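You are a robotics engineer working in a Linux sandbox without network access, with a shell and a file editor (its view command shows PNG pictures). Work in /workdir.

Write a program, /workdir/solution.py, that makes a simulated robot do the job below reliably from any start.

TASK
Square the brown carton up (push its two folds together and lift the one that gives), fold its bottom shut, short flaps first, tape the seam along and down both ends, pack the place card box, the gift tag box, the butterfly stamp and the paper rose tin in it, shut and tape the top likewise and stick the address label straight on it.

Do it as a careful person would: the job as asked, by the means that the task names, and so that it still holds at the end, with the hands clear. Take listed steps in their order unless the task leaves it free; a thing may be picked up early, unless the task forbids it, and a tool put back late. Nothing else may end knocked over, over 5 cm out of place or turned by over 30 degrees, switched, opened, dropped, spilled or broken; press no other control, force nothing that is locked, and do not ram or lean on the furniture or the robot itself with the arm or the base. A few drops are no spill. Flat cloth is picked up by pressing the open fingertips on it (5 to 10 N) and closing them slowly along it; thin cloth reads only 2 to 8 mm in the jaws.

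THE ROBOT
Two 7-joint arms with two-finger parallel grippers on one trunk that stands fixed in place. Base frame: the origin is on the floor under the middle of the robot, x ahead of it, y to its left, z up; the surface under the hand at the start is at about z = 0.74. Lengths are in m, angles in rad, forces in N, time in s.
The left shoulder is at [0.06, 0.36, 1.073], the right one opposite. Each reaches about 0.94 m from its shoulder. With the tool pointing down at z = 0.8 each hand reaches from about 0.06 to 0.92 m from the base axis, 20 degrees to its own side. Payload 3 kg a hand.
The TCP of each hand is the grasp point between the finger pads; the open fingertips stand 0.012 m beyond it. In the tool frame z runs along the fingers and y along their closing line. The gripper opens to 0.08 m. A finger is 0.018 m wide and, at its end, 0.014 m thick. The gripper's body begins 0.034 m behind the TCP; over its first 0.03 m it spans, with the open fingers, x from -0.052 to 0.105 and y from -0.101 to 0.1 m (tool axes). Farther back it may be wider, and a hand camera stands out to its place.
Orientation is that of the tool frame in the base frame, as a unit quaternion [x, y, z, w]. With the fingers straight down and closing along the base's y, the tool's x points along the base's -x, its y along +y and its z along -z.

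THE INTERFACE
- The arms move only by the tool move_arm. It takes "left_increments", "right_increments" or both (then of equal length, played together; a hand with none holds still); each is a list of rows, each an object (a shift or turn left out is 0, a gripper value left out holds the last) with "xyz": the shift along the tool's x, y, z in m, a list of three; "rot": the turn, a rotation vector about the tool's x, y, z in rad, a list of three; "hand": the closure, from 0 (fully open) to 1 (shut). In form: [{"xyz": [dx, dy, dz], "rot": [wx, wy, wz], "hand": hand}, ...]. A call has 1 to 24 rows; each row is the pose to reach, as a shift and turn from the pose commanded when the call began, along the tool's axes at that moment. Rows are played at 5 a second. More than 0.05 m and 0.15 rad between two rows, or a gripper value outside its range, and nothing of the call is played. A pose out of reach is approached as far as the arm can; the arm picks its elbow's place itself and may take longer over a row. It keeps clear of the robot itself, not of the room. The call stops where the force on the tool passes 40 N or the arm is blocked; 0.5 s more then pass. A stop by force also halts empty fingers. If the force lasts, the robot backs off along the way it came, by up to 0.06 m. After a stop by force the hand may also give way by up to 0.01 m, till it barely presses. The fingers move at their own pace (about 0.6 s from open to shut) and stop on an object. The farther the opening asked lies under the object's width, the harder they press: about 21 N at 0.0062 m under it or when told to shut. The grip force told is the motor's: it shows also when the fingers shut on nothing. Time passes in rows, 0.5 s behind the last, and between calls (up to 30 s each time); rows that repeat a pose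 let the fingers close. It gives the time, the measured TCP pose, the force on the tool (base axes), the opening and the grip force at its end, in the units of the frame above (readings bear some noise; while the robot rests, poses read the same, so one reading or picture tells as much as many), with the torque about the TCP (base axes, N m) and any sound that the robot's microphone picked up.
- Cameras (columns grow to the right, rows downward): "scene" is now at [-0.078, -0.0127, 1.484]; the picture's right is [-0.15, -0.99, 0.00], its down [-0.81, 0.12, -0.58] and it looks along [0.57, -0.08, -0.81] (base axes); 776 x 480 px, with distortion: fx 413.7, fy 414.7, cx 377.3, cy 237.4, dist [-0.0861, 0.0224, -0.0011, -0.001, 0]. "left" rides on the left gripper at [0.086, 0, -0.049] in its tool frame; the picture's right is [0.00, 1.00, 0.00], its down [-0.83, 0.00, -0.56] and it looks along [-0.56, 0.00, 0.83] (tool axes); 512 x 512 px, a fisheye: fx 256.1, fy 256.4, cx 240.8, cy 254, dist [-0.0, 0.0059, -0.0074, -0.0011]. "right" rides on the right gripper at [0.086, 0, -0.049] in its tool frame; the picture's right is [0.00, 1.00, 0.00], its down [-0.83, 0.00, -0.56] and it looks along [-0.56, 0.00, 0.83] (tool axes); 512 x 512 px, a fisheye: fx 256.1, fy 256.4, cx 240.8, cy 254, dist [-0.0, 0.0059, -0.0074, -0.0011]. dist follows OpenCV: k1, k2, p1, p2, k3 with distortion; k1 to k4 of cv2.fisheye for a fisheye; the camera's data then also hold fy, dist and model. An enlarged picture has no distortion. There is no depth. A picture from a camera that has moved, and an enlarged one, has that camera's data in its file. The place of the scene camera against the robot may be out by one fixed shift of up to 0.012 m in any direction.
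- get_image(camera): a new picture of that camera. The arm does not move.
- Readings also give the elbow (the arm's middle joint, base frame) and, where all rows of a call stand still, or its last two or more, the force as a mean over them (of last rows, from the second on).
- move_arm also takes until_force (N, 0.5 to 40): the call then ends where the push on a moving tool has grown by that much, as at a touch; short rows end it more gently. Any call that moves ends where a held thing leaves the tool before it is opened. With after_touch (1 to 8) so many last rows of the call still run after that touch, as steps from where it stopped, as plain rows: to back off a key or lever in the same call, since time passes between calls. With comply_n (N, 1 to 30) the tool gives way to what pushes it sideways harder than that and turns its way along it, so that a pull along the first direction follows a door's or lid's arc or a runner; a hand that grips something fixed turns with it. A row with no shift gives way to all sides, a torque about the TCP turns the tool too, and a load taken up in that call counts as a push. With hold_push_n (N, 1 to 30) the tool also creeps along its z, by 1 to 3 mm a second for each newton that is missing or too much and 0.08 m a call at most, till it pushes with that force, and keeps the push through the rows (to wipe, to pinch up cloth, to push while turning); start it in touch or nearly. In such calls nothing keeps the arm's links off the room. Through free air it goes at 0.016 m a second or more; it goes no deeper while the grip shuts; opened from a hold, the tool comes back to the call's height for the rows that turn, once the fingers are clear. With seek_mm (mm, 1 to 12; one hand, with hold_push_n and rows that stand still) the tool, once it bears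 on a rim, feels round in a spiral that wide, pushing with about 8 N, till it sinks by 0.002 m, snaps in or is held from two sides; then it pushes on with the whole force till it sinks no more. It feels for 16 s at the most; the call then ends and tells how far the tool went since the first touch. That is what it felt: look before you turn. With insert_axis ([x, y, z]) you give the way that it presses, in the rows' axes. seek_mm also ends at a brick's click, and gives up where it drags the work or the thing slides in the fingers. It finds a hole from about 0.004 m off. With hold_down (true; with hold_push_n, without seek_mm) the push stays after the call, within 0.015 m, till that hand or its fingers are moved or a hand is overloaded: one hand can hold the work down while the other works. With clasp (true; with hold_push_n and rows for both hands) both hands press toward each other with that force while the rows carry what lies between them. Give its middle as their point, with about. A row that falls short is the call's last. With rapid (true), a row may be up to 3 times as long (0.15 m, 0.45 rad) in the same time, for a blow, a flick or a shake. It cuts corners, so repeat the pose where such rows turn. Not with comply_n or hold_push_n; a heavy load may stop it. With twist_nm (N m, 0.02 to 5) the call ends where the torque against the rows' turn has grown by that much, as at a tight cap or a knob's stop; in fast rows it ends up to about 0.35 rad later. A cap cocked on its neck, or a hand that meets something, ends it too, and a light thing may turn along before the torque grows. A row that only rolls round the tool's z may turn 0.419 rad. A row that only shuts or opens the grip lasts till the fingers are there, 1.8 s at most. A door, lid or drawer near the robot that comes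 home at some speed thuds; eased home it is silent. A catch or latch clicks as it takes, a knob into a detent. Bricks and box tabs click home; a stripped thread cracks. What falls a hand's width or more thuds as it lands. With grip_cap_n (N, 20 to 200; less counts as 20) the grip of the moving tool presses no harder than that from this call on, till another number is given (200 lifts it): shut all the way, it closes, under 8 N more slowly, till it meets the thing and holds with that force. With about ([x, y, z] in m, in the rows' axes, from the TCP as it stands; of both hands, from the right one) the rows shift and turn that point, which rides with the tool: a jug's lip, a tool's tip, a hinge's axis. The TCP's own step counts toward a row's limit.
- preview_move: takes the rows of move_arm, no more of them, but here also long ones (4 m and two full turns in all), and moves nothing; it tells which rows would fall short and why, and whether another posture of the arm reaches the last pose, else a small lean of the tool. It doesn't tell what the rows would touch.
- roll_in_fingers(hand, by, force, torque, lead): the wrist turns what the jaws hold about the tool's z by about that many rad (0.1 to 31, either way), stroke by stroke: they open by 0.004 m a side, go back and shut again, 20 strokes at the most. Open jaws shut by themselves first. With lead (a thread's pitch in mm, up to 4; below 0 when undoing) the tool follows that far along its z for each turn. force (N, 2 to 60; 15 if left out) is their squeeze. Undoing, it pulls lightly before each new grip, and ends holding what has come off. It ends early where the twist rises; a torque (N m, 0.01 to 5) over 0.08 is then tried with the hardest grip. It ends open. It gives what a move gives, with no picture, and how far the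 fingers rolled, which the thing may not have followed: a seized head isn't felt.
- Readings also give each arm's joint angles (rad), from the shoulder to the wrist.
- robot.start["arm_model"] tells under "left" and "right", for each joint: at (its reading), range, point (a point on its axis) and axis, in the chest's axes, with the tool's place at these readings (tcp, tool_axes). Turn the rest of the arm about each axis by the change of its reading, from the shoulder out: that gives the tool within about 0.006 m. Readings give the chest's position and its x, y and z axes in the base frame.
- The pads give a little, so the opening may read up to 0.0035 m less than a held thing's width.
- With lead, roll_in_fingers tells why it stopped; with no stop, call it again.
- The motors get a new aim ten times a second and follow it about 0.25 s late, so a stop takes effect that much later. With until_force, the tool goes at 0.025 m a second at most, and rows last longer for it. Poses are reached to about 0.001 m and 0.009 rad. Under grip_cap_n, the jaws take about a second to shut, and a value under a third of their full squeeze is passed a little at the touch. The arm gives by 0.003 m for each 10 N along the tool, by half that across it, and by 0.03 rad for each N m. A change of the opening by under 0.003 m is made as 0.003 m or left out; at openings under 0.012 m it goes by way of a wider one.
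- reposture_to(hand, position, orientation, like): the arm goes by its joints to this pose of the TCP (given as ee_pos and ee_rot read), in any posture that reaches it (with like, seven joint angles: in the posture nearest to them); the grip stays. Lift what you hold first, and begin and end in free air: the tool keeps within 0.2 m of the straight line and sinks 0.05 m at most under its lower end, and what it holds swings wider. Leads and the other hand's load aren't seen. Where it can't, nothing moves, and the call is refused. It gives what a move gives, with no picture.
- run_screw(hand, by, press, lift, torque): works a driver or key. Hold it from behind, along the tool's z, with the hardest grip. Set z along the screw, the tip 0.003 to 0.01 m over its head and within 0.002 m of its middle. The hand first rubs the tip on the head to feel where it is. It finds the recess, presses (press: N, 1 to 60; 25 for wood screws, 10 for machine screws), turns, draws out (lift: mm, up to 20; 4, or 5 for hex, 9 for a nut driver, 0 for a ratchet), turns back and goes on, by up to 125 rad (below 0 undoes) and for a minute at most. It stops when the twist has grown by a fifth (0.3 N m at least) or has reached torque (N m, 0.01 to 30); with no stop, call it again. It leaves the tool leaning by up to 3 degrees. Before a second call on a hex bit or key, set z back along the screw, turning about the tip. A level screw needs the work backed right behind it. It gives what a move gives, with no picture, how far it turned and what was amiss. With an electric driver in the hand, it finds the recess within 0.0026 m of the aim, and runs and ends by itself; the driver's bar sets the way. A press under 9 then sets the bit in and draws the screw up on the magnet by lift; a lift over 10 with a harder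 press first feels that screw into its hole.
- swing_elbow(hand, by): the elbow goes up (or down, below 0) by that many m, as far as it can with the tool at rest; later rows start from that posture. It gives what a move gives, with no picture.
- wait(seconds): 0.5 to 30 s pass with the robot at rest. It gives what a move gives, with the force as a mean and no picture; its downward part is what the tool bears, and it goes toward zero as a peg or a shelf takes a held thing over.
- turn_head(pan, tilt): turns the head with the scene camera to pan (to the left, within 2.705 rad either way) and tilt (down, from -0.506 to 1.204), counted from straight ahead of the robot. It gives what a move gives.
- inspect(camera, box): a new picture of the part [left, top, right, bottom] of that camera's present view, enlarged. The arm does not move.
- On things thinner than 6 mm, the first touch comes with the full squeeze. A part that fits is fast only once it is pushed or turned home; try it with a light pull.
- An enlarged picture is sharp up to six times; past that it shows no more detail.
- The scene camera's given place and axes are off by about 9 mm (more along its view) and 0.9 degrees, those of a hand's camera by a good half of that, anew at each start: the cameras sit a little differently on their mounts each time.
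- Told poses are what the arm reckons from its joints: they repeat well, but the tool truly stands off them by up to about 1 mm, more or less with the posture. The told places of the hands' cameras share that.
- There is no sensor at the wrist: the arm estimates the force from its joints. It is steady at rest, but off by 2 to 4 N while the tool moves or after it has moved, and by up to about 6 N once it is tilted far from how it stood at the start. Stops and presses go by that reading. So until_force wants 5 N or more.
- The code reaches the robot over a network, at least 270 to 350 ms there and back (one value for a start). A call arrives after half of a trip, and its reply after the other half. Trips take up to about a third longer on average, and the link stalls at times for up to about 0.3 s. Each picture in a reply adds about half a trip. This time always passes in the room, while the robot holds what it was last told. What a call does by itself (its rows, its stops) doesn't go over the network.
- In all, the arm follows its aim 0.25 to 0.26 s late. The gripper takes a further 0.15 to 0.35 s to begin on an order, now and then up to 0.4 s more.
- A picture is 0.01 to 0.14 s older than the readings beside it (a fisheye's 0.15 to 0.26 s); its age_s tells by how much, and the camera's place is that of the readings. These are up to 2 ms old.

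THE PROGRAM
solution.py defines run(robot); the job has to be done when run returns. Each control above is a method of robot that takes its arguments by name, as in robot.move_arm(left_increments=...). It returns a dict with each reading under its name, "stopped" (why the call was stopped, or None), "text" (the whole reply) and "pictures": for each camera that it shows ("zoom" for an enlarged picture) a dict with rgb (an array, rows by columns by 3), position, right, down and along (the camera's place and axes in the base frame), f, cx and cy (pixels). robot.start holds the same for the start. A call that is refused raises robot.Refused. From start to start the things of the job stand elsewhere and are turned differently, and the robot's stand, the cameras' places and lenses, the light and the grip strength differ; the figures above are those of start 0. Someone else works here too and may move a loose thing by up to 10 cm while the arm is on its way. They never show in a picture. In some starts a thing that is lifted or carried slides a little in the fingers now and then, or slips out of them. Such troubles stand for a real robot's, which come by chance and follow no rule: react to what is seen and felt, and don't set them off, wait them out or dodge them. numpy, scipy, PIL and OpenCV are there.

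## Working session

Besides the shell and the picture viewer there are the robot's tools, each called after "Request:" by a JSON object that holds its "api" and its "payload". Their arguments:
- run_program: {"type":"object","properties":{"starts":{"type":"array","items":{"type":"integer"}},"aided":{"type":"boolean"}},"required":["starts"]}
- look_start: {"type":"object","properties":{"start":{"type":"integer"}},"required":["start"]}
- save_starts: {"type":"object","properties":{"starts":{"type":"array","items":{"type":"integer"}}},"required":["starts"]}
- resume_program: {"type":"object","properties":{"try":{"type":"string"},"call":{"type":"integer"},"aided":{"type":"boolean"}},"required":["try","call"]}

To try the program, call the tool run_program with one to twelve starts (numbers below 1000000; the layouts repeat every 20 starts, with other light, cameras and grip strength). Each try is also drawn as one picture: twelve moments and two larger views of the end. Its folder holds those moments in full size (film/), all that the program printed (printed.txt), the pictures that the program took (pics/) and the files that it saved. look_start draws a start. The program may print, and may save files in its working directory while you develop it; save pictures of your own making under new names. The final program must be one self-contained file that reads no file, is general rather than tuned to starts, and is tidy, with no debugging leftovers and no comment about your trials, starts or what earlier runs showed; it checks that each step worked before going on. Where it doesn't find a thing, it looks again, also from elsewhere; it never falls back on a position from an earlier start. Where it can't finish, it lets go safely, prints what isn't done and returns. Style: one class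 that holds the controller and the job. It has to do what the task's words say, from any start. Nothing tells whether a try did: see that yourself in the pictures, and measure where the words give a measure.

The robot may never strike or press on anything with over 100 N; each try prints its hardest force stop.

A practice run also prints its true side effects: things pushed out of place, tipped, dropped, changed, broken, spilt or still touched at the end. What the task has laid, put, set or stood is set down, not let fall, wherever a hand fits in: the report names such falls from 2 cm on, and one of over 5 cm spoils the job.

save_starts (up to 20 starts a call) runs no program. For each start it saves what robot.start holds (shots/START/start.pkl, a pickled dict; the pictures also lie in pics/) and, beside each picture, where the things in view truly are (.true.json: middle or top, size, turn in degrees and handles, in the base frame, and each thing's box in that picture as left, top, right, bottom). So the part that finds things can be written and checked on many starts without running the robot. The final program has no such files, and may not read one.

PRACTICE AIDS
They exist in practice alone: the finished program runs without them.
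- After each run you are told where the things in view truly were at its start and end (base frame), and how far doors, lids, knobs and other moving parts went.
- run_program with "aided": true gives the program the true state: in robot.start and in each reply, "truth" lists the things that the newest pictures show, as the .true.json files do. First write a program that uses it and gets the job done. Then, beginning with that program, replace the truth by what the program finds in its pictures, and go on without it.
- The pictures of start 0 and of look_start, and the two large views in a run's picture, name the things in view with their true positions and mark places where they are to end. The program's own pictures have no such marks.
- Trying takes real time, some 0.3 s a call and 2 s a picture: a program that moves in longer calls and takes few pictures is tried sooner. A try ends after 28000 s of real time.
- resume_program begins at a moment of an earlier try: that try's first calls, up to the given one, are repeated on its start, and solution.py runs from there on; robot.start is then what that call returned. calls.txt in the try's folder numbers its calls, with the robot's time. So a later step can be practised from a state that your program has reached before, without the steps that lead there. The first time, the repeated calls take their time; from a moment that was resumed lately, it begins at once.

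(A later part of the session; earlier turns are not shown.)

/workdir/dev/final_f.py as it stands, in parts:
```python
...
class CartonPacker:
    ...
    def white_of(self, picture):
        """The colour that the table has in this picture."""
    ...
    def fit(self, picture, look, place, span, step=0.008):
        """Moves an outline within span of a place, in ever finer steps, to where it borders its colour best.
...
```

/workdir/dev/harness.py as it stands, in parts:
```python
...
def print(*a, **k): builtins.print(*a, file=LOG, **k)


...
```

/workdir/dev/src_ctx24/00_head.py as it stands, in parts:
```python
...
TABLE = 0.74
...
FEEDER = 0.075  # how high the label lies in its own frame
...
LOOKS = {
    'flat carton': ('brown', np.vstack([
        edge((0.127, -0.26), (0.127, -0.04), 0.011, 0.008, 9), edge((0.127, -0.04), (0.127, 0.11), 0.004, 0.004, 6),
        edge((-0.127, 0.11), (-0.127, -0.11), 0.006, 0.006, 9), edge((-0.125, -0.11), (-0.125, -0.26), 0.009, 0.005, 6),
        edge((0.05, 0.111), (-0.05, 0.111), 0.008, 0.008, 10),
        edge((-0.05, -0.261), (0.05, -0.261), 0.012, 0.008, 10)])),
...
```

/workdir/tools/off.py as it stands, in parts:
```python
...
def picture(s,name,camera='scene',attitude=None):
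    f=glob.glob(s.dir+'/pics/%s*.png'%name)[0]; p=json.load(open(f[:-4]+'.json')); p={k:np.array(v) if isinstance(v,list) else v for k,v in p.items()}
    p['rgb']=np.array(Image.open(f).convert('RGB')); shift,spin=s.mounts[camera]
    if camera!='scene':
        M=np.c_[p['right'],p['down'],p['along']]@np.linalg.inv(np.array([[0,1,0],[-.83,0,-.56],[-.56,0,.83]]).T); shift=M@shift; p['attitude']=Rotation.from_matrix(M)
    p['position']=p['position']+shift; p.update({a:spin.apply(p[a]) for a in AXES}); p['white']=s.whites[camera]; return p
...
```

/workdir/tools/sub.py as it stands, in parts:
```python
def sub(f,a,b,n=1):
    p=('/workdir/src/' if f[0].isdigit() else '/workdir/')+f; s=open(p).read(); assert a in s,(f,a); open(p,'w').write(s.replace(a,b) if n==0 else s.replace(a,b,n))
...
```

View /workdir/sheet0.png

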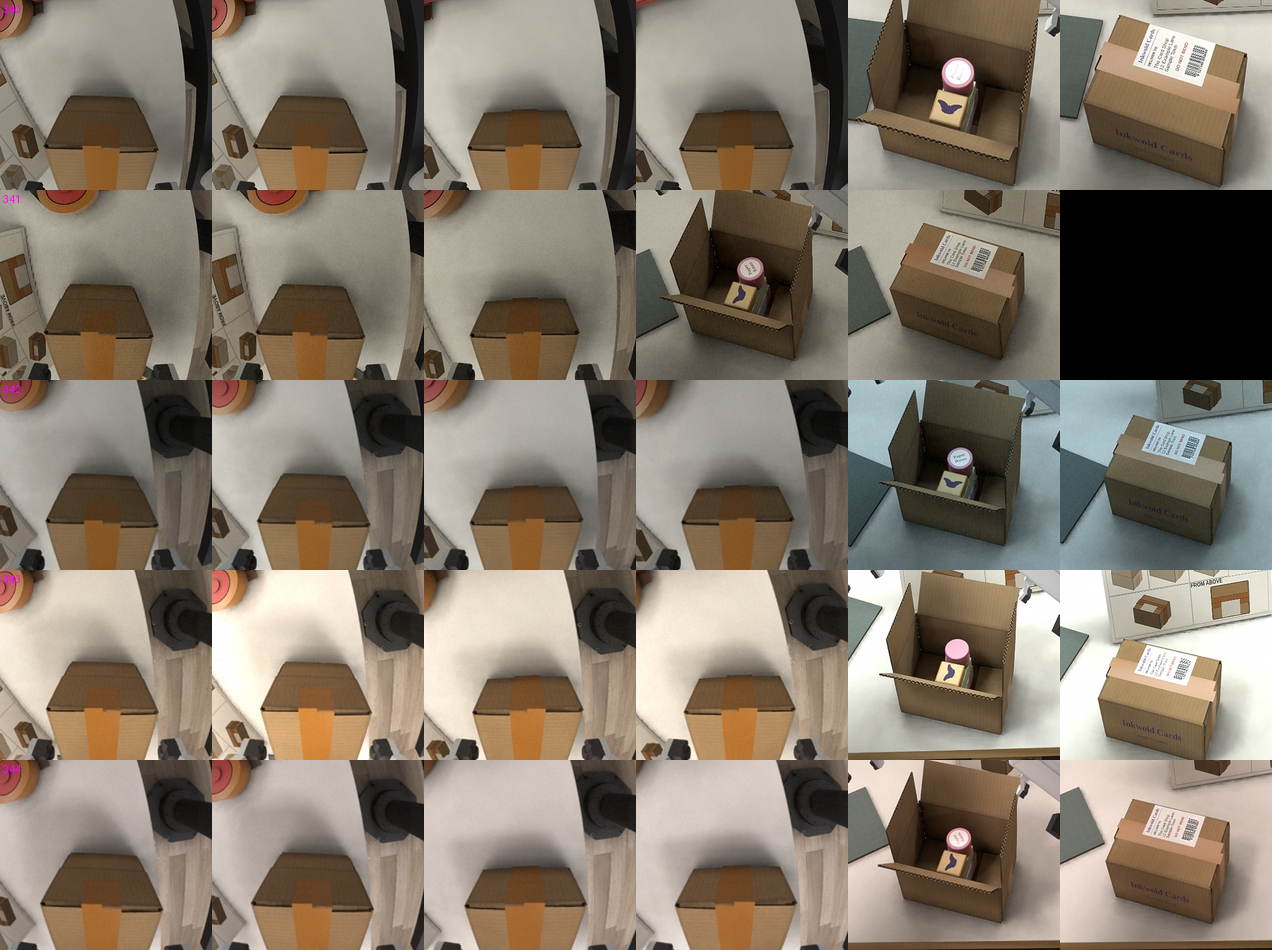

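View /workdir/sheet1.png

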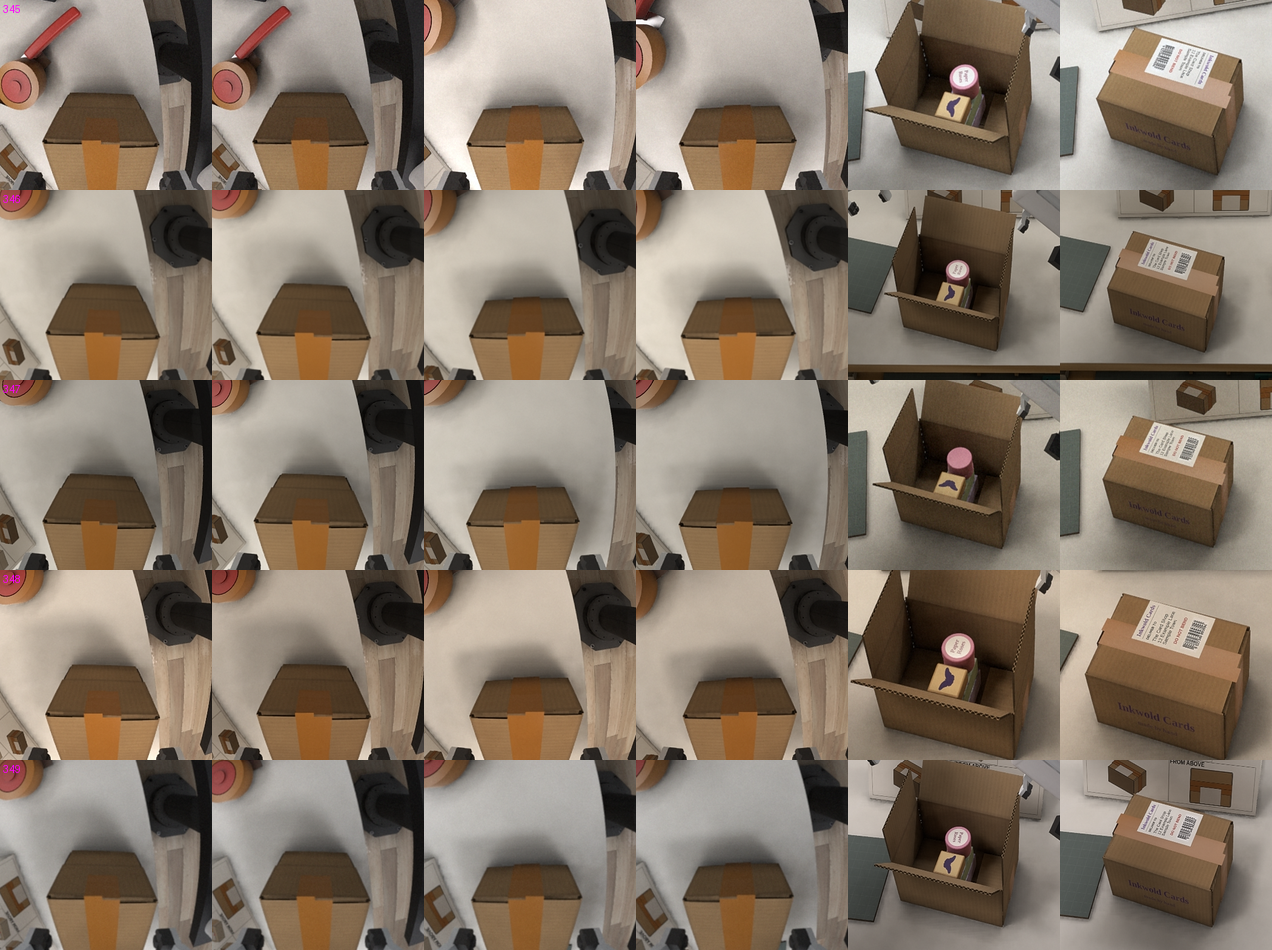

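```bash
cd /workdir && cat src/90_run.py && sed -n '540,665p' runs/152_start343/calls.txt | cut -c1-110 && ls runs/152_start343/pics | grep png | tail -30
```

```text
    # ------------------------------------------------------------------ the job

    def steps(self):
        """What is to be done, each step with its actions. An action that fails can be begun again."""
        return [('find the things', self.survey),
                ('square the carton up', self.make_room, self.square_up),
                ('stand it bottom up', self.stand_up),
                ('fold the bottom shut', lambda: self.fold_flaps(BOTTOM_UP, 0)),
                ('tape the bottom', *self.taping(BOTTOM_UP)),
                ('turn the carton over', self.lay_down, self.set_upright),
                ('spread the top flaps', self.spread_flaps),
                *((f'pack the {name}', lambda name=name: self.pack(name)) for name in GOODS),
                ('fold the top shut', lambda: self.fold_flaps(UPRIGHT, SPREAD)),
                ('tape the top', *self.taping(UPRIGHT), self.tidy_gun),
                ('stick the label on', self.lay_label, self.smooth_label)]

    def let_go(self):
        """Puts back what the hands carry, lets go of all else and takes them away."""
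        for hand in SIDE:
            name = self.held.get(hand)
            if name == 'gun':
                self.shift([hand], 0.06 * Z - 0.06 * heading(self.places['carton'][3] + 90), pace=0.01)
                self.put_gun_down()
            elif name == 'wedged gun':
                self.ground_gun()
            elif name in GOODS:
                self.put_back(name)
            elif name != 'flaps':
                gap = 0 if name == 'label' else min(self.gap(hand) + 0.015, 0.08)
                self.shift([hand], 0.02 * Z, pace=0.005, gap=gap, roughly=True)
        if self.held.get('left') == 'flaps':
            self.release_flaps()
        self.rest()

    def put_label_back(self, hand):
        place = within(self.places['feeder'], (0.02, 0, 0, 0))
        self.make_way(hand)
        self.hover(place, self.laying(hand)[0], 0.02, None)
        self.play(place, *self.laying(hand), pace=0.005)
        self.release_label(hand, place)
        self.rest()

    def attempt(self, action):
        self.jams = []
        for _ in range(3):
            try:
                if self.stray:
                    self.find_stray()
                action()
                return True
            except RuntimeError as trouble:
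                if not self.recover(trouble):
                    break
        return False

    def recover(self, trouble):
        print(f'Trouble: {trouble}.')
        for _ in range(3):
            try:
                self.let_go()
                return True
            except RuntimeError as error:
                print(f'Trouble in letting go: {error}.')
        return False

    def run(self):
        steps = self.steps()
        while steps and all(self.attempt(action) for action in steps[0][1:]):
            steps.pop(0)
        for hand in [hand for hand, name in self.held.items() if name == 'label']:
            self.attempt(lambda: self.put_label_back(hand))
        print('Not done: ' + ', '.join(step[0] for step in steps) + '.' if steps else 'The job is done.')


def run(robot):
    CartonPacker(robot).run()
540 1194.7 s reposture_to
541 1195.7 s move_arm
542 1196.1 s inspect
543 1198.5 s move_arm
544 1203.9 s move_arm
545 1204.3 s inspect
546 1209.8 s move_arm
547 1214.7 s move_arm
548 1217.5 s move_arm
549 1218.5 s move_arm
550 1219.6 s move_arm
551 1220.7 s move_arm
552 1221.8 s move_arm
553 1223.7 s move_arm
554 1227.8 s move_arm
555 1229.3 s move_arm
556 1231.6 s move_arm
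557 1234.3 s move_arm
558 1237.4 s reposture_to
559 1240.6 s reposture_to
560 1241.6 s move_arm
561 1242.0 s inspect
562 1244.4 s move_arm
563 1249.9 s move_arm
564 1250.2 s inspect
565 1255.6 s move_arm
566 1260.5 s move_arm
567 1263.2 s move_arm
568 1264.3 s move_arm
569 1265.5 s move_arm
570 1266.6 s move_arm
571 1267.7 s move_arm
572 1269.6 s move_arm
573 1273.8 s move_arm
574 1275.3 s move_arm
575 1277.6 s move_arm
576 1280.2 s move_arm
577 1283.3 s reposture_to
578 1286.5 s reposture_to
579 1287.5 s move_arm
580 1287.9 s inspect
581 1290.2 s move_arm
582 1292.1 s move_arm
583 1294.0 s move_arm
584 1295.6 s move_arm
585 1296.7 s move_arm
586 1297.1 s inspect
587 1303.0 s move_arm
588 1303.4 s inspect
589 1308.8 s move_arm
590 1313.7 s move_arm
591 1316.5 s move_arm
592 1317.6 s move_arm
593 1318.7 s move_arm
594 1319.8 s move_arm
595 1320.9 s move_arm
596 1322.8 s move_arm
597 1327.0 s move_arm
598 1328.4 s move_arm
599 1330.8 s move_arm
600 1333.4 s move_arm
601 1336.6 s reposture_to
602 1339.8 s reposture_to
603 1340.8 s move_arm
604 1341.2 s inspect
605 1343.5 s move_arm
606 1349.1 s move_arm
607 1349.5 s inspect
608 1355.2 s move_arm
609 1360.1 s move_arm
610 1362.8 s move_arm
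611 1363.8 s move_arm
612 1365.0 s move_arm
613 1366.0 s move_arm
614 1367.9 s move_arm
615 1372.0 s move_arm
616 1373.5 s move_arm
617 1375.7 s move_arm
618 1378.5 s move_arm
619 1381.5 s reposture_to
620 1384.8 s reposture_to
621 1385.8 s move_arm
622 1386.2 s inspect
623 1388.5 s move_arm
624 1394.0 s move_arm
625 1394.4 s inspect
626 1400.1 s move_arm
627 1405.0 s move_arm
628 1407.6 s move_arm
629 1408.7 s move_arm
630 1409.7 s move_arm
631 1410.8 s move_arm
632 1411.9 s move_arm
633 1413.8 s move_arm
634 1417.8 s move_arm
635 1419.3 s move_arm
636 1421.6 s move_arm
637 1424.5 s move_arm
638 1427.5 s reposture_to
639 1430.7 s reposture_to
640 1431.8 s move_arm
641 1432.1 s inspect
642 1434.5 s move_arm
643 1436.4 s move_arm
644 1438.3 s move_arm
645 1439.8 s move_arm
646 1440.8 s move_arm
647 1441.2 s inspect
648 1447.1 s move_arm
649 1447.5 s inspect
650 1453.2 s move_arm
651 1458.2 s move_arm
652 1460.9 s move_arm
653 1462.0 s move_arm
654 1463.1 s move_arm
655 1464.2 s move_arm
656 1465.2 s move_arm
657 1466.3 s move_arm
658 1468.2 s move_arm
659 1472.3 s move_arm
660 1473.8 s move_arm
661 1476.0 s move_arm
662 1478.7 s move_arm
663 1481.8 s reposture_to
664 1485.0 s reposture_to
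665 1486.0 s move_arm
517_zoom.png
520_zoom.png
523_right.png
526_right.png
562_right.png
566_zoom.png
567_zoom.png
570_zoom.png
574_right.png
581_zoom.png
583_zoom.png
600_zoom.png
603_zoom.png
620_zoom.png
623_zoom.png
639_zoom.png
645_zoom.png
647_zoom.png
664_zoom.png
667_zoom.png
683_zoom.png
686_zoom.png
702_zoom.png
708_zoom.png
710_zoom.png
728_zoom.png
731_zoom.png
748_zoom.png
751_zoom.png
767_zoom.png
```

```bash
cd /workdir && cat src/20_see.py && grep -n "laid label" -r src && cat tools/off.py
```

```text
    # ------------------------------------------------------------------ seeing

    @staticmethod
    def project(picture, points):
        """Columns and rows at which points of the base frame show."""
        rays = points - picture['position']
        x, y, z = (rays @ picture[axis] for axis in AXES)
        k = picture.get('dist')
        if picture.get('model') == 'fisheye':
            r = np.hypot(x, y) + 1e-9
            t = np.arctan2(r, z)
            t2 = t * t
            gain = t * (1 + t2 * (k[0] + t2 * (k[1] + t2 * (k[2] + t2 * k[3])))) / r
            x, y = x * gain, y * gain
        else:
            x, y = x / np.maximum(z, 1e-3), y / np.maximum(z, 1e-3)
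            if k is not None:
                r2 = np.minimum(x * x + y * y, 2.0)
                gain = 1 + r2 * (k[0] + r2 * (k[1] + r2 * k[4]))
                x, y = (x * gain + 2 * k[2] * x * y + k[3] * (r2 + 2 * x * x),
                        y * gain + k[2] * (r2 + 2 * y * y) + 2 * k[3] * x * y)
        return np.array([picture['cx'] + picture['f'] * x, picture['cy'] + picture.get('fy', picture['f']) * y])

    def sample(self, picture, image, points):
        columns, rows = self.project(picture, points)
        return map_coordinates(image, [rows, columns], order=1, mode='nearest')

    def white_of(self, picture):
        """The colour that the table has in this picture."""
        grid = np.array([[x, y, TABLE] for x in np.arange(0.35, 0.85, 0.01) for y in np.arange(-0.7, 0.7, 0.01)])
        columns, rows = np.round(self.project(picture, grid)).astype(int)
        height, width = picture['rgb'].shape[:2]
        seen = (columns >= 0) & (columns < width) & (rows >= 0) & (rows < height)
        pixels = picture['rgb'][rows[seen], columns[seen]].astype(np.float32)
        pixels = pixels[(pixels.max(1) < 252) & (pixels.min(1) > 0.72 * pixels.max(1))]
        return np.median(pixels[pixels.sum(1) >= np.median(pixels.sum(1))], axis=0)

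    @staticmethod
    def layer(picture, colour):
        """An image that rises by about 1 across the border of a patch of that colour, or of those colours."""
        rgb = cv2.GaussianBlur(picture['rgb'].astype(np.float32), (0, 0), 0.7) / picture['white']
        value = rgb.mean(2)
        if colour in ('light', 'dark'):
            light = np.log(value + 0.25) / 0.6
            return cv2.morphologyEx(light, cv2.MORPH_CLOSE, np.ones((5, 5))) if colour == 'light' else -light
        red, green, blue = np.moveaxis(rgb, 2, 0)
        chroma = (red - (green + blue) / 2 + 0.866j * (green - blue)) / (value + 0.1)
        tints = [chroma * np.exp(-1j * np.radians(hue)) / full for hue, full in map(HUES.get, colour.split())]
        return np.clip(np.max([tint.real - 1.6 * np.abs(tint.imag) for tint in tints], axis=0), 0, 1)

    def fit(self, picture, look, place, span, step=0.008):
        """Moves an outline within span of a place, in ever finer steps, to where it borders its colour best.

        Returns that place and the share of the outline that the picture bears out."""
        parts = [(colour, self.layer(picture, colour), rows) for colour, rows in zip(look[::2], look[1::2])]
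        outline, rim = np.vstack(look[1::2]), self.places.get('table edge')
        place, span = np.array(place, float), np.array(span, float)
        radius = np.hypot(outline[:, 0], outline[:, 1]).max()
        pixel = np.linalg.norm(place[:3] + outline[:, :3].mean(0) - picture['position']) / picture['f']
        slack = max(min(step, 0.005), pixel)

        def rises(colour, image, rows, places, depth):
            spin = np.exp(1j * np.radians(places[:, 3:]))
            points = (rows[:, 0] + 1j * rows[:, 1]) * spin + places[:, :1] + 1j * places[:, 1:2]
            normals = (rows[:, 3] + 1j * rows[:, 4]) * spin
            facing = ((complex(*picture['position'][:2]) - points) / normals).real > 0
            points = np.dstack([points.real, points.imag, rows[:, 2] - facing * rows[:, 6] + places[:, 2:3]])
            normals = depth * np.dstack([normals.real, normals.imag, rows[:, 5] + 0 * normals.real])
            rise = self.sample(picture, image, points - normals) - self.sample(picture, image, points + normals)
            if 'brown' in colour and rim is not None:  # the table's front is brown as well
                rise *= (points + normals - rim[:3]) @ heading(rim[3]) > 0.002
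            return np.clip(rise, -1, 1)

        def scores(places, depth):
            return np.hstack([rises(*part, places, depth) for part in parts]).mean(1)

        while step > 0.0002:
            steps = np.array([step, step, step, np.degrees(step / radius)])
            axes = [np.arange(-n, n + 1) * s for n, s in zip(np.ceil(span / steps - 1e-6), steps)]
            places = place + np.stack(np.meshgrid(*axes), -1).reshape(-1, 4)
            batches = np.array_split(places, len(places) // BATCH + 1)
            depths = {max(0.8 * step, pixel), max(0.8 * step, slack)}
            totals = np.concatenate([sum(scores(batch, depth) for depth in depths) for batch in batches])
            place = places[totals.argmax()]
            span, step = np.where(span > 0, 1.5 * steps, 0), step / 2
        return place, scores(place[None], max(0.003, 2 * pixel))[0]

src/70_label.py:61:            self.places['laid label'] = goal
src/70_label.py:62:            if self.see('laid label', self.look('scene', goal), 0.03):
src/70_label.py:70:        place = self.places['laid label']
src/70_label.py:79:        if apart(self.find('laid label'), within(self.find('carton'), LABEL_PLACE)) > 0.02:
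src/00_head.py:205:    'laid label': ('light', block(-0.057, 0.057, -0.038, 0.038, FEEDER)),
src/00_head.py:226:          'label': (15, 0.6), 'laid label': (30, 0.4), 'feeder': (45, 0.35), 'board': (90, 0.35),
import sys,glob,json,pickle,time
from PIL import Image
exec(''.join(open(f).read() for f in sorted(glob.glob('/workdir/src/*.py'))))
np.set_printoptions(precision=3,suppress=True,linewidth=200)
def packer(run,stage):
    s=CartonPacker.__new__(CartonPacker); s.held={}; s.shapes=[]; s.dir=glob.glob('/workdir/runs/%s*'%run)[0]
    d,_,s.truth=pickle.load(open(s.dir+'/state_%s.pkl'%stage,'rb')); s.__dict__.update(d); return s
def picture(s,name,camera='scene',attitude=None):
    f=glob.glob(s.dir+'/pics/%s*.png'%name)[0]; p=json.load(open(f[:-4]+'.json')); p={k:np.array(v) if isinstance(v,list) else v for k,v in p.items()}
    p['rgb']=np.array(Image.open(f).convert('RGB')); shift,spin=s.mounts[camera]
    if camera!='scene':
        M=np.c_[p['right'],p['down'],p['along']]@np.linalg.inv(np.array([[0,1,0],[-.83,0,-.56],[-.56,0,.83]]).T); shift=M@shift; p['attitude']=Rotation.from_matrix(M)
    p['position']=p['position']+shift; p.update({a:spin.apply(p[a]) for a in AXES}); p['white']=s.whites[camera]; return p
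def draw(s,p,pts,im=None,col=(0,255,0)):
    im=p['rgb'].copy() if im is None else im
    for c,r in s.project(p,pts).T: cv2.circle(im,(int(round(c)),int(round(r))),1,col,-1)
    return im
def save(ims,cols=2,sc=1):
    ims=[cv2.resize(i,None,fx=sc,fy=sc,interpolation=cv2.INTER_AREA) for i in ims]; h=max(i.shape[0] for i in ims); w=max(i.shape[1] for i in ims)
    M=np.zeros((h*-(-len(ims)//cols),w*cols,3),np.uint8)
    for k,i in enumerate(ims): M[k//cols*h:k//cols*h+i.shape[0],k%cols*w:k%cols*w+i.shape[1]]=i
    Image.fromarray(M).save('/tmp/m.png')
def fk(arms,h,q):
    arm=arms[h]; spin,shift,pts=np.eye(3),np.array([0,0,1.073]),[]
    for point,axis,a in zip(arm['point'],arm['axis'],np.array(q)-arm['at']):
        pts.append(shift+spin@point); spin=spin@Rotation.from_rotvec(a*unit(axis)).as_matrix(); shift=pts[-1]-spin@point
    return shift+spin@arm['tcp'],Rotation.from_matrix(spin@np.transpose(arm['tool_axes'])),np.array(pts)
```

View /workdir/runs/152_start343/pics/600_zoom.png

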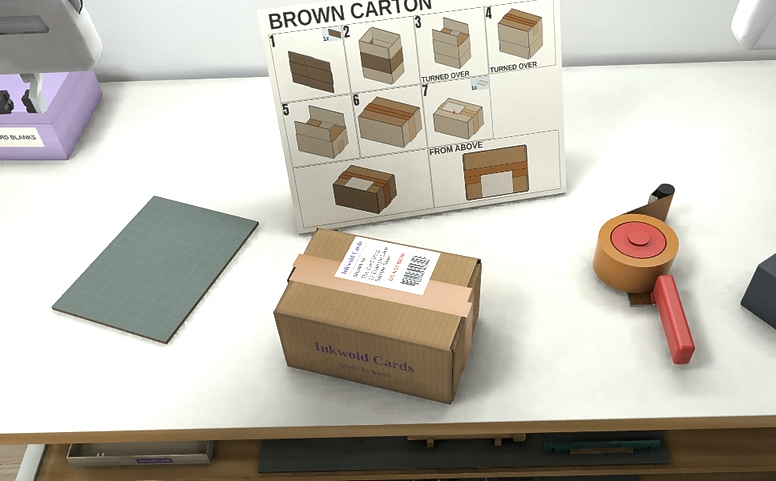

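```bash
cd /workdir && sed -n 185,235p src/00_head.py && cat src/22_find.py
```

```text
            for angle in np.linspace(-1.1, 1.1, 12) for rise in [radius * np.cos(angle)]]
    return np.vstack([rims, edge((-0.9 * radius, width / 2), (-0.9 * radius, -width / 2), 1.4 * radius, 0.8 * radius)])


# What is looked for: its colour and its outline in its own frame, and perhaps those of a second part.
LOOKS = {
    'flat carton': ('brown', np.vstack([
        edge((0.127, -0.26), (0.127, -0.04), 0.011, 0.008, 9), edge((0.127, -0.04), (0.127, 0.11), 0.004, 0.004, 6),
        edge((-0.127, 0.11), (-0.127, -0.11), 0.006, 0.006, 9), edge((-0.125, -0.11), (-0.125, -0.26), 0.009, 0.005, 6),
        edge((0.05, 0.111), (-0.05, 0.111), 0.008, 0.008, 10),
        edge((-0.05, -0.261), (0.05, -0.261), 0.012, 0.008, 10)])),
    'gun': ('red', np.vstack([handle(0.07), disc(0.1268, 0.026, 0.036, 0.054)])),
    'upturned gun': ('red', leaning(handle(0.06), 2.7, (0, 0, 0.029), (0, 0, 0.029 - DROOP)),
                     'brown', disc(0.1268, -0.026, 0.052, 0.055, 0.052, count=48)[28:45]),
    'tipped gun': ('red', leaning(np.vstack([edge((-0.055, -0.0175), (0.065, -0.0175), 0.009, 0.018, 16),
                                             edge((0.065, 0.0175), (-0.055, 0.0175), 0.009, 0.018, 16)]),
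                                  23, (0.1268, 0, -0.026), (0, 0, 0.052)), 'brown', wheel(0.052, 0.05)),
    'label': ('light', np.vstack([
        edge((-0.025, -0.038), (0.057, -0.038), 0.075), edge((0.057, -0.038), (0.057, 0.038), 0.075),
        edge((0.057, 0.038), (-0.025, 0.038), 0.075)])),
    'laid label': ('light', block(-0.057, 0.057, -0.038, 0.038, FEEDER)),
    'feeder': ('dark', block(-0.039, 0.079, -0.06, 0.06, 0.075, 0.075)),
    'board': ('dark', block(-0.095, 0.095, -0.13, 0.13, BOARD, BOARD)),
    'table edge': ('light', edge((0, 0.4), (0, -0.4), 0, count=40)),
    'wall': ('dark', edge((0.4, 0), (-0.25, 0), 0, count=50)),
    'leaflet': ('brown', leaning(np.vstack([
        disc(0.049, 0.104, 0.04, 0, count=12), block(0.006, 0.079, -0.146, -0.049, 0, count=3)]
        + [disc(0.138, y, 0.036, 0, count=10) for y in (0.15, 0.05, -0.05)]), 67)),
    'place card box': ('purple', block(-0.05, 0.05, -0.0275, 0.0275, 0.032, 0.032)),
    'gift tag box': ('green', block(-0.0425, 0.0425, -0.025, 0.025, 0.028, 0.028)),
    'butterfly stamp': ('brown red', block(-0.025, 0.025, -0.025, 0.025, 0.026, 0.022)),
    'paper rose tin': ('pink', disc(0, 0, 0.026, 0.032, 0.032)),
    'finger pads': ('dark', np.vstack([
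        edge((0.0063, 0.041), (0.0063, 0.051), 0.0123, count=5),
        edge((-0.0055, 0.04), (0.0063, 0.04), 0.0123, count=5),
        edge((0.0063, -0.051), (0.0063, -0.041), 0.0123, count=5),
        edge((0.0063, -0.04), (-0.0055, -0.04), 0.0123, count=5)])),
}
# By how much each may be turned from where it is expected, and the least share of its outline that has to show.
SEARCH = {'flat carton': (40, 0.3), 'carton': (30, 0.38), 'gun': (35, 0.45), 'upturned gun': (35, 0.35),
          'tipped gun': (35, 0.4),
          'label': (15, 0.6), 'laid label': (30, 0.4), 'feeder': (45, 0.35), 'board': (90, 0.35),
          'table edge': (15, 0.4), 'leaflet': (25, 0.15), 'place card box': (90, 0.35), 'gift tag box': (90, 0.22),
          'butterfly stamp': (45, 0.4), 'paper rose tin': (0, 0.35)}
# Hue (degrees from red toward yellow) and the saturation from which a pixel counts fully.
HUES = {'brown': (31, 0.35), 'red': (0, 0.45), 'purple': (-94, 0.13), 'green': (90, 0.16), 'pink': (-24, 0.25)}

# What is packed, in order: its length, width and height.
GOODS = {'place card box': (0.1, 0.055, 0.032), 'gift tag box': (0.085, 0.05, 0.028),
         'butterfly stamp': (0.05, 0.05, 0.026), 'paper rose tin': (0.052, 0.052, 0.032)}
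SPARE = 0.016  # how much wider than that the fingers open
    def look(self, camera, near=None):
        """A picture with its camera's place put right; the scene camera's is enlarged if a place is given."""
        if near is None:
            picture = dict(self.call('get_image', camera=camera)['pictures'][camera])
        else:
            columns, rows = self.project(self.scene, near[:3] + 0.1 * Z)
            height, width = self.scene['rgb'].shape[:2]
            left, top = int(np.clip(columns - 150, 0, width - 300)), int(np.clip(rows - 110, 0, height - 220))
            box = [left, top, left + 300, top + 220]
            picture = dict(self.call('inspect', camera=camera, box=box)['pictures']['zoom'])
        shift, spin = self.mounts[camera]
        picture['position'] = picture['position'] + (self.pose(camera)[1].apply(shift) if camera in SIDE else shift)
        picture.update({axis: spin.apply(picture[axis]) for axis in AXES})
        if camera not in self.whites:
            self.whites[camera] = self.white_of(picture)
        picture['white'] = self.whites[camera]
        if camera == 'scene' and near is None:
            self.scene = picture
        return picture

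    def silhouette(self, picture, corners):
        """The outline that the carton shows in a picture if it has these corners."""
        place, rows = self.places['carton'], []
        eye = turn(Z, -place[3]).apply(picture['position'] - place[:3])
        pixels = np.float32(self.project(picture, spot(place, corners)).T)
        ring = corners[cv2.convexHull(pixels, returnPoints=False).ravel()]
        for start, end in zip(ring, np.roll(ring, -1, axis=0)):
            normal = unit(np.cross(end - start, start - eye))
            normal *= np.sign(normal @ (start - corners.mean(0)))
            count = int(np.linalg.norm(end - start) / 0.012)
            rows += [[*point, *normal, 0] for point in np.linspace(start, end, count + 2)[1:-1]]
        return 'brown', np.array(rows)

    def see(self, name, picture, reach=0.12, shown=1.0):
        """Finds a thing near where it was, else within reach of there. Tells whether it shows.

        shown is the share of it that is expected to be in view."""
        turned, least = SEARCH[name]
        looks = [self.silhouette(picture, shape) for shape in self.shapes] if name == 'carton' else [LOOKS[name]]

        def near(place):
            return max((self.fit(picture, look, place, (0.015, 0.015, 0, min(turned, 8)), 0.005) for look in looks),
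                       key=lambda fitted: fitted[1])

        place, score = near(self.places[name])
        if score < 0.65 or apart(place, self.places[name]) > 0.014:
            look = looks[len(looks) // 2]
            step = 0.005 + 0.045 * np.hypot(look[1][:, 0], look[1][:, 1]).max()
            other, better = near(self.fit(picture, look, self.places[name], (reach, reach, 0, turned), step)[0])
            if better > score + 0.03:
                place, score = other, better
        if score >= least * shown:
            self.places[name] = place
        return score >= least * shown

    def view(self, hand, name):
        """The step from which a hand's camera looks down on a thing."""
        middle = spot(self.places[name], LOOKS[name][1][:, :3].mean(0) if name in LOOKS else (0, 0, 0))
        foot, height = SHOULDER * (1, SIDE[hand], 0), 0.94 if name in LOOKS else 1.1
        out = np.array([max(middle[0] + 0.03, 0.42), middle[1], 0]) - foot
        return {hand: (foot + out * min(1, REACH / np.linalg.norm(out)) + height * Z, DOWN)}

    def find(self, name):
        """Finds a thing with the scene camera, and failing that with the hands drawn aside or from above."""
        if self.see(name, self.look('scene', self.places[name])):
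            return self.places[name]
        self.rest()
        if not self.see(name, self.look('scene'), 0.2):
            hand = 'left' if self.places[name][1] > 0.05 else 'right'
            self.move(shifted(self.view(hand, name), 0.12 * Z))
            shows = self.see(name, self.look(hand), 0.2)
            self.rest()
            if not shows:
                raise RuntimeError(f'the {name} is not to be seen')
        return self.places[name]

    def lie(self, picture, reach, step):
        """Finds the stray thing within reach, on the table or on the board. Tells which look fits, and how well."""
        fits = {name: self.fit(picture, LOOKS[name], self.places[self.stray],
                               (reach, reach, 0, 180 if self.stray == 'gun' else turned), step)
                for name, (turned, _) in SEARCH.items() if name.endswith(self.stray)}
        odds = {'gun': 0.15, f'upended {self.stray}': -0.04}  # the gun's whole hub shows only if it lies right side up
        name = max(fits, key=lambda name: fits[name][1] + odds.get(name, 0))
        place = self.places[name] = self.places[self.stray] = fits[name][0]
        place[2] = TABLE + BOARD * (self.on_board(place[None])[0] > 0)
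        return name, fits[name][1]

    def fallen_gun(self):
        """Finds the fallen gun and topples it if it stands on its roll. Tells which way up it lies."""
        for _ in range(4):
            name, _ = self.lie(self.look('scene'), 0.3, 0.012)
            if self.room(self.beads(LOOKS[name][1]), self.find(name)[None], ['table edge'])[0] < -0.15:
                raise RuntimeError('the gun has fallen off the table')
            if name != 'tipped gun':
                return name
            self.topple_gun()
        raise RuntimeError('the gun does not lie flat')

    def find_stray(self):
        """Finds what has slipped out of a hand and puts it right, so that it can be gripped again."""
        if self.stray == 'gun':
            self.right_gun(self.fallen_gun())
        elif self.shows_outside() or self.room(UNDERFOOT, self.places[self.stray][None], ['open carton'])[0] > 0.01:
            self.lay_flat()
        else:
            del self.places[self.stray]  # it slipped over the carton and has dropped in
        self.stray = None

    def calibrate_hand(self, hand, earlier):
        """Finds how a hand's camera sits on its mount from the open fingers' pads, which stay dark in two pictures."""
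        picture, (point, attitude) = self.look(hand), self.pose(hand)
        picture['rgb'] = np.maximum(picture['rgb'], earlier['rgb'])
        picture.update({axis: attitude.inv().apply(picture[axis]) for axis in AXES},
                       position=attitude.inv().apply(picture['position'] - point))
        place, score = self.fit(picture, LOOKS['finger pads'], np.zeros(4), (0.014, 0.011, 0.014, 0), 0.001)
        if score < 0.6:
            raise RuntimeError(f'the {hand} finger pads do not show')
        self.mounts[hand] = (self.mounts[hand][0] - place[:3], Rotation.identity())

    def calibrate_scene(self, names):
        """Shifts and turns the scene camera until it shows these things where the hands' cameras found them."""
        picture, true, shown = self.look('scene'), [], []
        for name in names:
            place, score = self.fit(picture, LOOKS[name], self.places[name], (0.04, 0.04, 0, 3), 0.005)
            if score >= SEARCH[name][1]:
                points = LOOKS[name][1][::4, :3] if name not in GOODS else [(0, 0, GOODS[name][2])] * 3
                true.append(spot(self.places[name], points))
                shown.append(self.project(picture, spot(place, points)))

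        def misses(mount):
            moved = {**picture, **{axis: Rotation.from_rotvec(mount[3:]).apply(picture[axis]) for axis in AXES},
                     'position': picture['position'] + mount[:3]}
            return np.append(self.project(moved, np.vstack(true)) - np.hstack(shown), mount / 0.012)

        mount = least_squares(misses, np.zeros(6), x_scale=0.01, loss='soft_l1').x
        self.mounts['scene'] = (mount[:3], Rotation.from_rotvec(mount[3:]))

    def sweep(self):
        """Finds all things in one picture of the scene, each where it belongs beside the flat carton."""
        picture, missing = self.look('scene'), []
        self.places['flat carton'] = np.array([0.5, 0.1, TABLE, 0])
        for name, beside, offset, reach in (
                ('flat carton', 'flat carton', (0, 0, 0), 0.3), ('gun', 'flat carton', (-0.05, -0.38, 0), 0.2),
                ('feeder', 'flat carton', (0, -0.56, 0), 0.22), ('board', 'flat carton', (0.07, 0.33, 0), 0.2),
                ('leaflet', 'flat carton', (0.24, -0.05, 0), 0.16), ('table edge', 'flat carton', (-0.17, 0, 0), 0.1),
                *((name, 'board', (0, 0, BOARD), 0.2) for name in GOODS)):
            self.places[name] = np.append(self.places[beside][:3] + offset, 0)
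            if not self.see(name, picture, reach):
                missing.append(name)
        self.places['label'] = max((self.fit(picture, LOOKS['label'], self.places['feeder'] + (0, 0, 0, quarter),
                                             (0.02, 0.02, 0, 12), 0.005) for quarter in (-90, 0, 90)),
                                   key=lambda found: found[1])[0]
        return missing

    def survey(self):
        """Finds all things from afar, measures them from close by and calibrates the cameras."""
        self.call('turn_head', pan=0.0, tilt=0.95)
        self.rest()
        missing = self.sweep()
        for name in missing:
            self.find(name)
        earlier = {hand: self.look(hand) for hand in SIDE}
        views = {**self.view('left', 'board'), **self.view('right', 'gun')}
        self.move({hand: (np.append(point[:2], 1.08), DOWN) for hand, (point, _) in views.items()}, views, gap=0.08)
        measured = []
        for hand, names in (('left', ('board', *GOODS)), ('right', ('gun', 'label'))):
            self.calibrate_hand(hand, earlier[hand])
            picture = self.look(hand)
            measured += [name for name in names if self.see(name, picture, 0.12)]
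        self.move(shifted(views, 0.1 * Z), self.view('right', 'flat carton'))
        if self.see('flat carton', self.look('right')):
            measured.append('flat carton')
        self.rest()
        self.calibrate_scene(measured)
        picture = self.look('scene')
        for name in set(self.places) - set(measured):
            self.see(name, picture, 0.04)
        self.places['feeder'] = self.places['label']
        beyond = (0.6, self.places['feeder'][1] - 0.42, TABLE, 0)
        self.wall = self.fit(picture, LOOKS['wall'], beyond, (0, 0.13, 0, 2), 0.005)[0][1]
        self.gun_home = self.gun_left = self.places['gun']
```

```bash
cd /workdir && grep -n "LABEL_PLACE\|^FEEDER\|FEEDER =" src/00_head.py && ls runs/152_start343/pics | head -8 && cat > /tmp/ll.py <<'EOF'
exec(open('/workdir/tools/off.py').read())
import os
from multiprocessing import Pool
def load(f,white=None):
    p=json.load(open(f[:-4]+'.json')); p=p.get('camera',p); p={k:np.array(v) if isinstance(v,list) else v for k,v in p.items()}
    p['rgb']=np.array(Image.open(f).convert('RGB')); return p
base=CartonPacker.layer
def layer(picture,colour):
    if colour=='pale':
        rgb = cv2.GaussianBlur(picture['rgb'].astype(np.float32), (0, 0), 0.7) / picture['white']
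        light=np.log(rgb.min(2)+0.25)/0.6
        return cv2.morphologyEx(light, cv2.MORPH_CLOSE, np.ones((5, 5)))
    return base(picture,colour)
def one(d):
    s=CartonPacker.__new__(CartonPacker); s.places={}; s.layer=layer
    scenes=sorted(glob.glob(d+'/pics/*_scene.png')); zooms=sorted(glob.glob(d+'/pics/*_zoom.png'))
    try: white=s.white_of(load(scenes[1] if scenes[0].split('/')[-1].startswith('000') else scenes[0]))
    except Exception as e: return d,None
    rights=sorted(glob.glob(d+'/pics/*_right.png')); n=lambda f:int(f.split('/')[-1][:3])
    before=[z for z in zooms if n(z)<n(rights[-1])]
    out=[]
    for f in (zooms[-1],before[-1]):
        p=load(f); p['white']=white
        for col in ('light','pale'):
            look=(col,LOOKS['laid label'][1])
            if f==zooms[-1]:
                pl,_=s.fit(p,look,(0.58,0.0,TABLE+0.105-FEEDER,-18),(0.12,0.15,0,30),0.008); 
                if col=='pale': keep=pl
            else: pl,_=s.fit(p,look,keep,(0.03,0.03,0,30),0.008)
            pl,sc=s.fit(p,look,pl,(0.015,0.015,0,8),0.005); out.append((round(sc,2),pl))
    return d,out
if __name__=='__main__':
    ds=sorted(glob.glob('/workdir/runs/152_*')+glob.glob('/workdir/runs/145_*'))
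    with Pool(os.cpu_count()) as P:
        for d,o in P.imap(one,ds):
            print(d[-12:],o and [x[0] for x in o],o and o[0][1],o and o[1][1])
EOF
nproc; time python3 /tmp/ll.py
```

```text
25:FEEDER = 0.075  # how high the label lies in its own frame
261:LABEL_PLACE = np.array([0.038, 0, UPRIGHT + LID - FEEDER, 90])
000_left.json
000_left.png
000_right.json
000_right.png
000_scene.json
000_scene.png
008_scene.json
008_scene.png
2
145_start350 [np.float32(0.25), np.float32(0.32), np.float32(0.28), np.float32(0.33)] [ 0.465  0.08   0.77  11.671] [ 0.692  0.055  0.77  -1.547]
145_start351 [np.float32(0.26), np.float32(0.34), np.float32(0.11), np.float32(0.14)] [  0.637   0.074   0.77  -16.885] [  0.637   0.074   0.77  -17.108]
145_start352 [np.float32(0.32), np.float32(0.38), np.float32(0.27), np.float32(0.26)] [  0.538   0.14    0.77  -18.892] [  0.538   0.14    0.77  -18.892]
145_start353 [np.float32(0.37), np.float32(0.47), np.float32(0.24), np.float32(0.24)] [  0.524   0.103   0.77  -14.431] [  0.524   0.103   0.77  -15.323]
145_start354 [np.float32(0.32), np.float32(0.42), np.float32(0.3), np.float32(0.29)] [  0.551   0.074   0.77  -17.108] [  0.551   0.074   0.77  -17.108]
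145_start355 [np.float32(0.35), np.float32(0.41), np.float32(0.27), np.float32(0.27)] [  0.523   0.058   0.77  -21.569] [  0.523   0.058   0.77  -21.569]
145_start356 [np.float32(0.23), np.float32(0.25), np.float32(0.23), np.float32(0.25)] [0.516 0.047 0.77  3.194] [0.499 0.046 0.77  3.417]
145_start357 [np.float32(0.27), np.float32(0.33), np.float32(0.13), np.float32(0.14)] [  0.528   0.061   0.77  -16.885] [  0.528   0.061   0.77  -16.885]
145_start358 [np.float32(0.3), np.float32(0.21), np.float32(0.16), np.float32(0.19)] [  0.549   0.157   0.77  -13.092] [  0.676   0.043   0.77  -51.017]
145_start359 [np.float32(0.24), np.float32(0.3), np.float32(0.16), np.float32(0.2)] [  0.467   0.155   0.77  -17.108] [  0.463   0.156   0.77  -16.438]
152_start340 [np.float32(0.23), np.float32(0.27), np.float32(0.23), np.float32(0.25)] [  0.612  -0.124   0.77  -47.002] [  0.612  -0.124   0.77  -47.225]
152_start341 [np.float32(0.34), np.float32(0.44), np.float32(0.26), np.float32(0.26)] [  0.557   0.141   0.77  -18.   ] [  0.557   0.141   0.77  -18.446]
152_start342 [np.float32(0.27), np.float32(0.33), np.float32(0.15), np.float32(0.17)] [  0.54    0.116   0.77  -18.223] [  0.548   0.076   0.77  -17.777]
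152_start343 [np.float32(0.24), np.float32(0.32), np.float32(0.12), np.float32(0.15)] [  0.599   0.045   0.77  -16.885] [  0.599   0.045   0.77  -16.885]
152_start344 [np.float32(0.27), np.float32(0.37), np.float32(0.08), np.float32(0.1)] [  0.579   0.092   0.77  -15.1  ] [  0.579   0.093   0.77  -14.877]
152_start345 [np.float32(0.26), np.float32(0.36), np.float32(0.21), np.float32(0.2)] [  0.527   0.151   0.77  -17.108] [  0.527   0.151   0.77  -17.108]
152_start346 [np.float32(0.25), np.float32(0.33), np.float32(0.11), np.float32(0.13)] [  0.591   0.051   0.77  -18.   ] [  0.591   0.051   0.77  -17.777]
152_start347 [np.float32(0.31), np.float32(0.4), np.float32(0.23), np.float32(0.23)] [  0.591   0.113   0.77  -24.247] [  0.582   0.12    0.77  -17.554]
152_start348 [np.float32(0.28), np.float32(0.37), np.float32(0.1), np.float32(0.11)] [  0.587   0.096   0.77  -18.   ] [  0.587   0.096   0.77  -18.   ]
152_start349 [np.float32(0.32), np.float32(0.43), np.float32(0.15), np.float32(0.19)] [  0.554   0.103   0.77  -16.661] [  0.554   0.103   0.77  -16.661]
real	0m4.581s
user	0m7.940s
sys	0m0.332s
```

```bash
cd /workdir && sed -i 's/TABLE+0.105-FEEDER,-18)/TABLE+0.105-FEEDER,72)/; s/out.append((round(sc,2),pl))/out.append((round(float(sc),2),pl))/' /tmp/ll.py && time python3 /tmp/ll.py; ls -d runs/1[2-4]*_start* | cut -d_ -f1 | uniq -c | awk '$1>=10'
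```

```text
145_start350 [0.24, 0.26, 0.22, 0.26] [  0.48    0.064   0.77  102.061] [ 0.64   0.155  0.77  58.838]
145_start351 [0.55, 0.69, 0.17, 0.2] [ 0.613  0.061  0.77  72.446] [ 0.613  0.061  0.77  72.446]
145_start352 [0.7, 0.87, 0.28, 0.3] [ 0.547  0.156  0.77  70.438] [ 0.547  0.156  0.77  70.438]
145_start353 [0.57, 0.76, 0.18, 0.18] [ 0.5    0.092  0.77  75.123] [ 0.5    0.091  0.77  73.115]
145_start354 [0.73, 0.89, 0.18, 0.2] [ 0.527  0.063  0.77  72.223] [ 0.527  0.063  0.77  72.   ]
145_start355 [0.58, 0.74, 0.18, 0.19] [ 0.52   0.04   0.77  67.315] [ 0.52   0.04   0.77  67.315]
145_start356 [0.24, 0.26, 0.24, 0.26] [ 0.508  0.028  0.77  93.194] [ 0.502  0.027  0.77  93.194]
145_start357 [0.57, 0.72, 0.13, 0.12] [ 0.526  0.042  0.77  73.115] [ 0.526  0.042  0.77  73.115]
145_start358 [0.25, 0.25, 0.17, 0.21] [ 0.558  0.136  0.77  63.299] [ 0.643  0.04   0.77  86.612]
145_start359 [0.42, 0.58, 0.1, 0.12] [ 0.44   0.146  0.77  74.064] [ 0.44   0.146  0.77  74.064]
152_start340 [0.57, 0.7, 0.2, 0.2] [ 0.433  0.025  0.77  71.888] [ 0.433  0.025  0.77  71.721]
152_start341 [0.58, 0.73, 0.16, 0.19] [ 0.533  0.13   0.77  71.108] [ 0.533  0.13   0.77  71.331]
152_start342 [0.51, 0.68, 0.19, 0.22] [ 0.555  0.093  0.77  75.569] [ 0.556  0.092  0.77  73.785]
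152_start343 [0.37, 0.54, 0.18, 0.21] [ 0.595  0.027  0.77  72.669] [ 0.595  0.027  0.77  72.446]
152_start344 [0.54, 0.7, 0.07, 0.09] [ 0.555  0.08   0.77  74.454] [ 0.555  0.08   0.77  74.454]
152_start345 [0.45, 0.62, 0.18, 0.22] [ 0.504  0.139  0.77  72.948] [ 0.504  0.139  0.77  72.669]
152_start346 [0.52, 0.68, 0.1, 0.13] [ 0.567  0.04   0.77  70.885] [ 0.567  0.04   0.77  71.108]
152_start347 [0.57, 0.76, 0.15, 0.16] [ 0.558  0.11   0.77  74.454] [ 0.558  0.11   0.77  74.175]
152_start348 [0.57, 0.72, 0.07, 0.09] [ 0.563  0.084  0.77  71.108] [ 0.563  0.084  0.77  71.108]
152_start349 [0.51, 0.65, 0.08, 0.1] [ 0.527  0.091  0.77  72.446] [ 0.53   0.094  0.77  71.331]
     10 runs/126
     10 runs/127
     10 runs/133
     10 runs/135
     10 runs/145
real	0m4.331s
user	0m7.776s
sys	0m0.353s
```

```bash
cd /workdir && sed -i "s#glob.glob('/workdir/runs/152_\*')+glob.glob('/workdir/runs/145_\*')#[d for r in (126,127,133,135) for d in glob.glob('/workdir/runs/%d_*'%r)]+glob.glob('/workdir/runs/145_start358')#; s/(0.58,0.0,TABLE/(0.55,0.08,TABLE/; s/(0.12,0.15,0,30)/(0.16,0.16,0,30)/; s/,o and o\[0\]\[1\],o and o\[1\]\[1\])/)/" /tmp/ll.py && python3 /tmp/ll.py | paste - - 
python3 - <<'EOF'
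exec(open('/workdir/tools/sub.py').read())
sub('20_see.py',"""        if colour in ('light', 'dark'):
            light = np.log(value + 0.25) / 0.6
            return cv2.morphologyEx(light, cv2.MORPH_CLOSE, np.ones((5, 5))) if colour == 'light' else -light
""","""        if colour in ('white', 'light', 'dark'):
            light = np.log((rgb.min(2) if colour == 'white' else value) + 0.25) / 0.6
            return -light if colour == 'dark' else cv2.morphologyEx(light, cv2.MORPH_CLOSE, np.ones((5, 5)))
""")
sub('00_head.py',"'laid label': ('light',","'laid label': ('white',")
EOF
python3 tools/build.py final && diff solution.py dev/final_f.py; wc -l solution.py
```

```text
126_start270 [0.6, 0.74, 0.15, 0.15]	126_start271 [0.53, 0.69, 0.16, 0.16]
126_start272 [0.69, 0.87, 0.28, 0.28]	126_start273 [0.71, 0.88, 0.18, 0.18]
126_start274 [0.75, 0.92, 0.23, 0.31]	126_start275 [0.59, 0.7, 0.18, 0.17]
126_start276 [0.57, 0.72, 0.12, 0.11]	126_start277 [0.57, 0.72, 0.13, 0.11]
126_start278 [0.67, 0.81, 0.06, 0.12]	126_start279 [0.53, 0.67, 0.09, 0.11]
127_start280 [0.08, 0.09, 0.08, 0.09]	127_start281 [0.57, 0.74, 0.11, 0.14]
127_start282 [0.66, 0.83, 0.08, 0.09]	127_start283 [0.59, 0.73, 0.13, 0.11]
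127_start284 [0.44, 0.61, 0.15, 0.17]	127_start285 [0.55, 0.7, 0.15, 0.18]
127_start286 [0.57, 0.71, 0.1, 0.12]	127_start287 [0.57, 0.72, 0.08, 0.11]
127_start288 [0.45, 0.65, 0.17, 0.19]	127_start289 [0.4, 0.49, 0.16, 0.23]
133_start293 [0.71, 0.87, 0.15, 0.17]	133_start294 [0.74, 0.9, 0.2, 0.24]
133_start296 [0.57, 0.72, 0.21, 0.19]	133_start298 [0.57, 0.7, 0.07, 0.08]
133_start299 [0.56, 0.7, 0.12, 0.14]	133_start300 [0.55, 0.7, 0.08, 0.1]
133_start301 [0.54, 0.7, 0.08, 0.1]	133_start303 [0.38, 0.49, 0.18, 0.2]
133_start304 [0.54, 0.67, 0.07, 0.09]	133_start309 [0.52, 0.65, 0.08, 0.18]
135_start310 [0.12, 0.17, 0.11, 0.16]	135_start311 [0.51, 0.66, 0.1, 0.13]
135_start312 [0.3, 0.36, 0.3, 0.36]	135_start315 [0.39, 0.41, 0.39, 0.41]
135_start317 [0.54, 0.67, 0.17, 0.14]	135_start322 [0.66, 0.82, 0.15, 0.16]
135_start325 [0.52, 0.68, 0.13, 0.21]	135_start326 [0.5, 0.65, 0.1, 0.12]
135_start327 [0.6, 0.75, 0.1, 0.12]	135_start328 [0.56, 0.7, 0.15, 0.12]
145_start358 [0.36, 0.43, 0.03, 0.03]	
205c205
<     'laid label': ('white', block(-0.057, 0.057, -0.038, 0.038, FEEDER)),
---
>     'laid label': ('light', block(-0.057, 0.057, -0.038, 0.038, FEEDER)),
583,585c583,585
<         if colour in ('white', 'light', 'dark'):
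<             light = np.log((rgb.min(2) if colour == 'white' else value) + 0.25) / 0.6
<             return -light if colour == 'dark' else cv2.morphologyEx(light, cv2.MORPH_CLOSE, np.ones((5, 5)))
---
>         if colour in ('light', 'dark'):
>             light = np.log(value + 0.25) / 0.6
>             return cv2.morphologyEx(light, cv2.MORPH_CLOSE, np.ones((5, 5))) if colour == 'light' else -light
1889 solution.py
```

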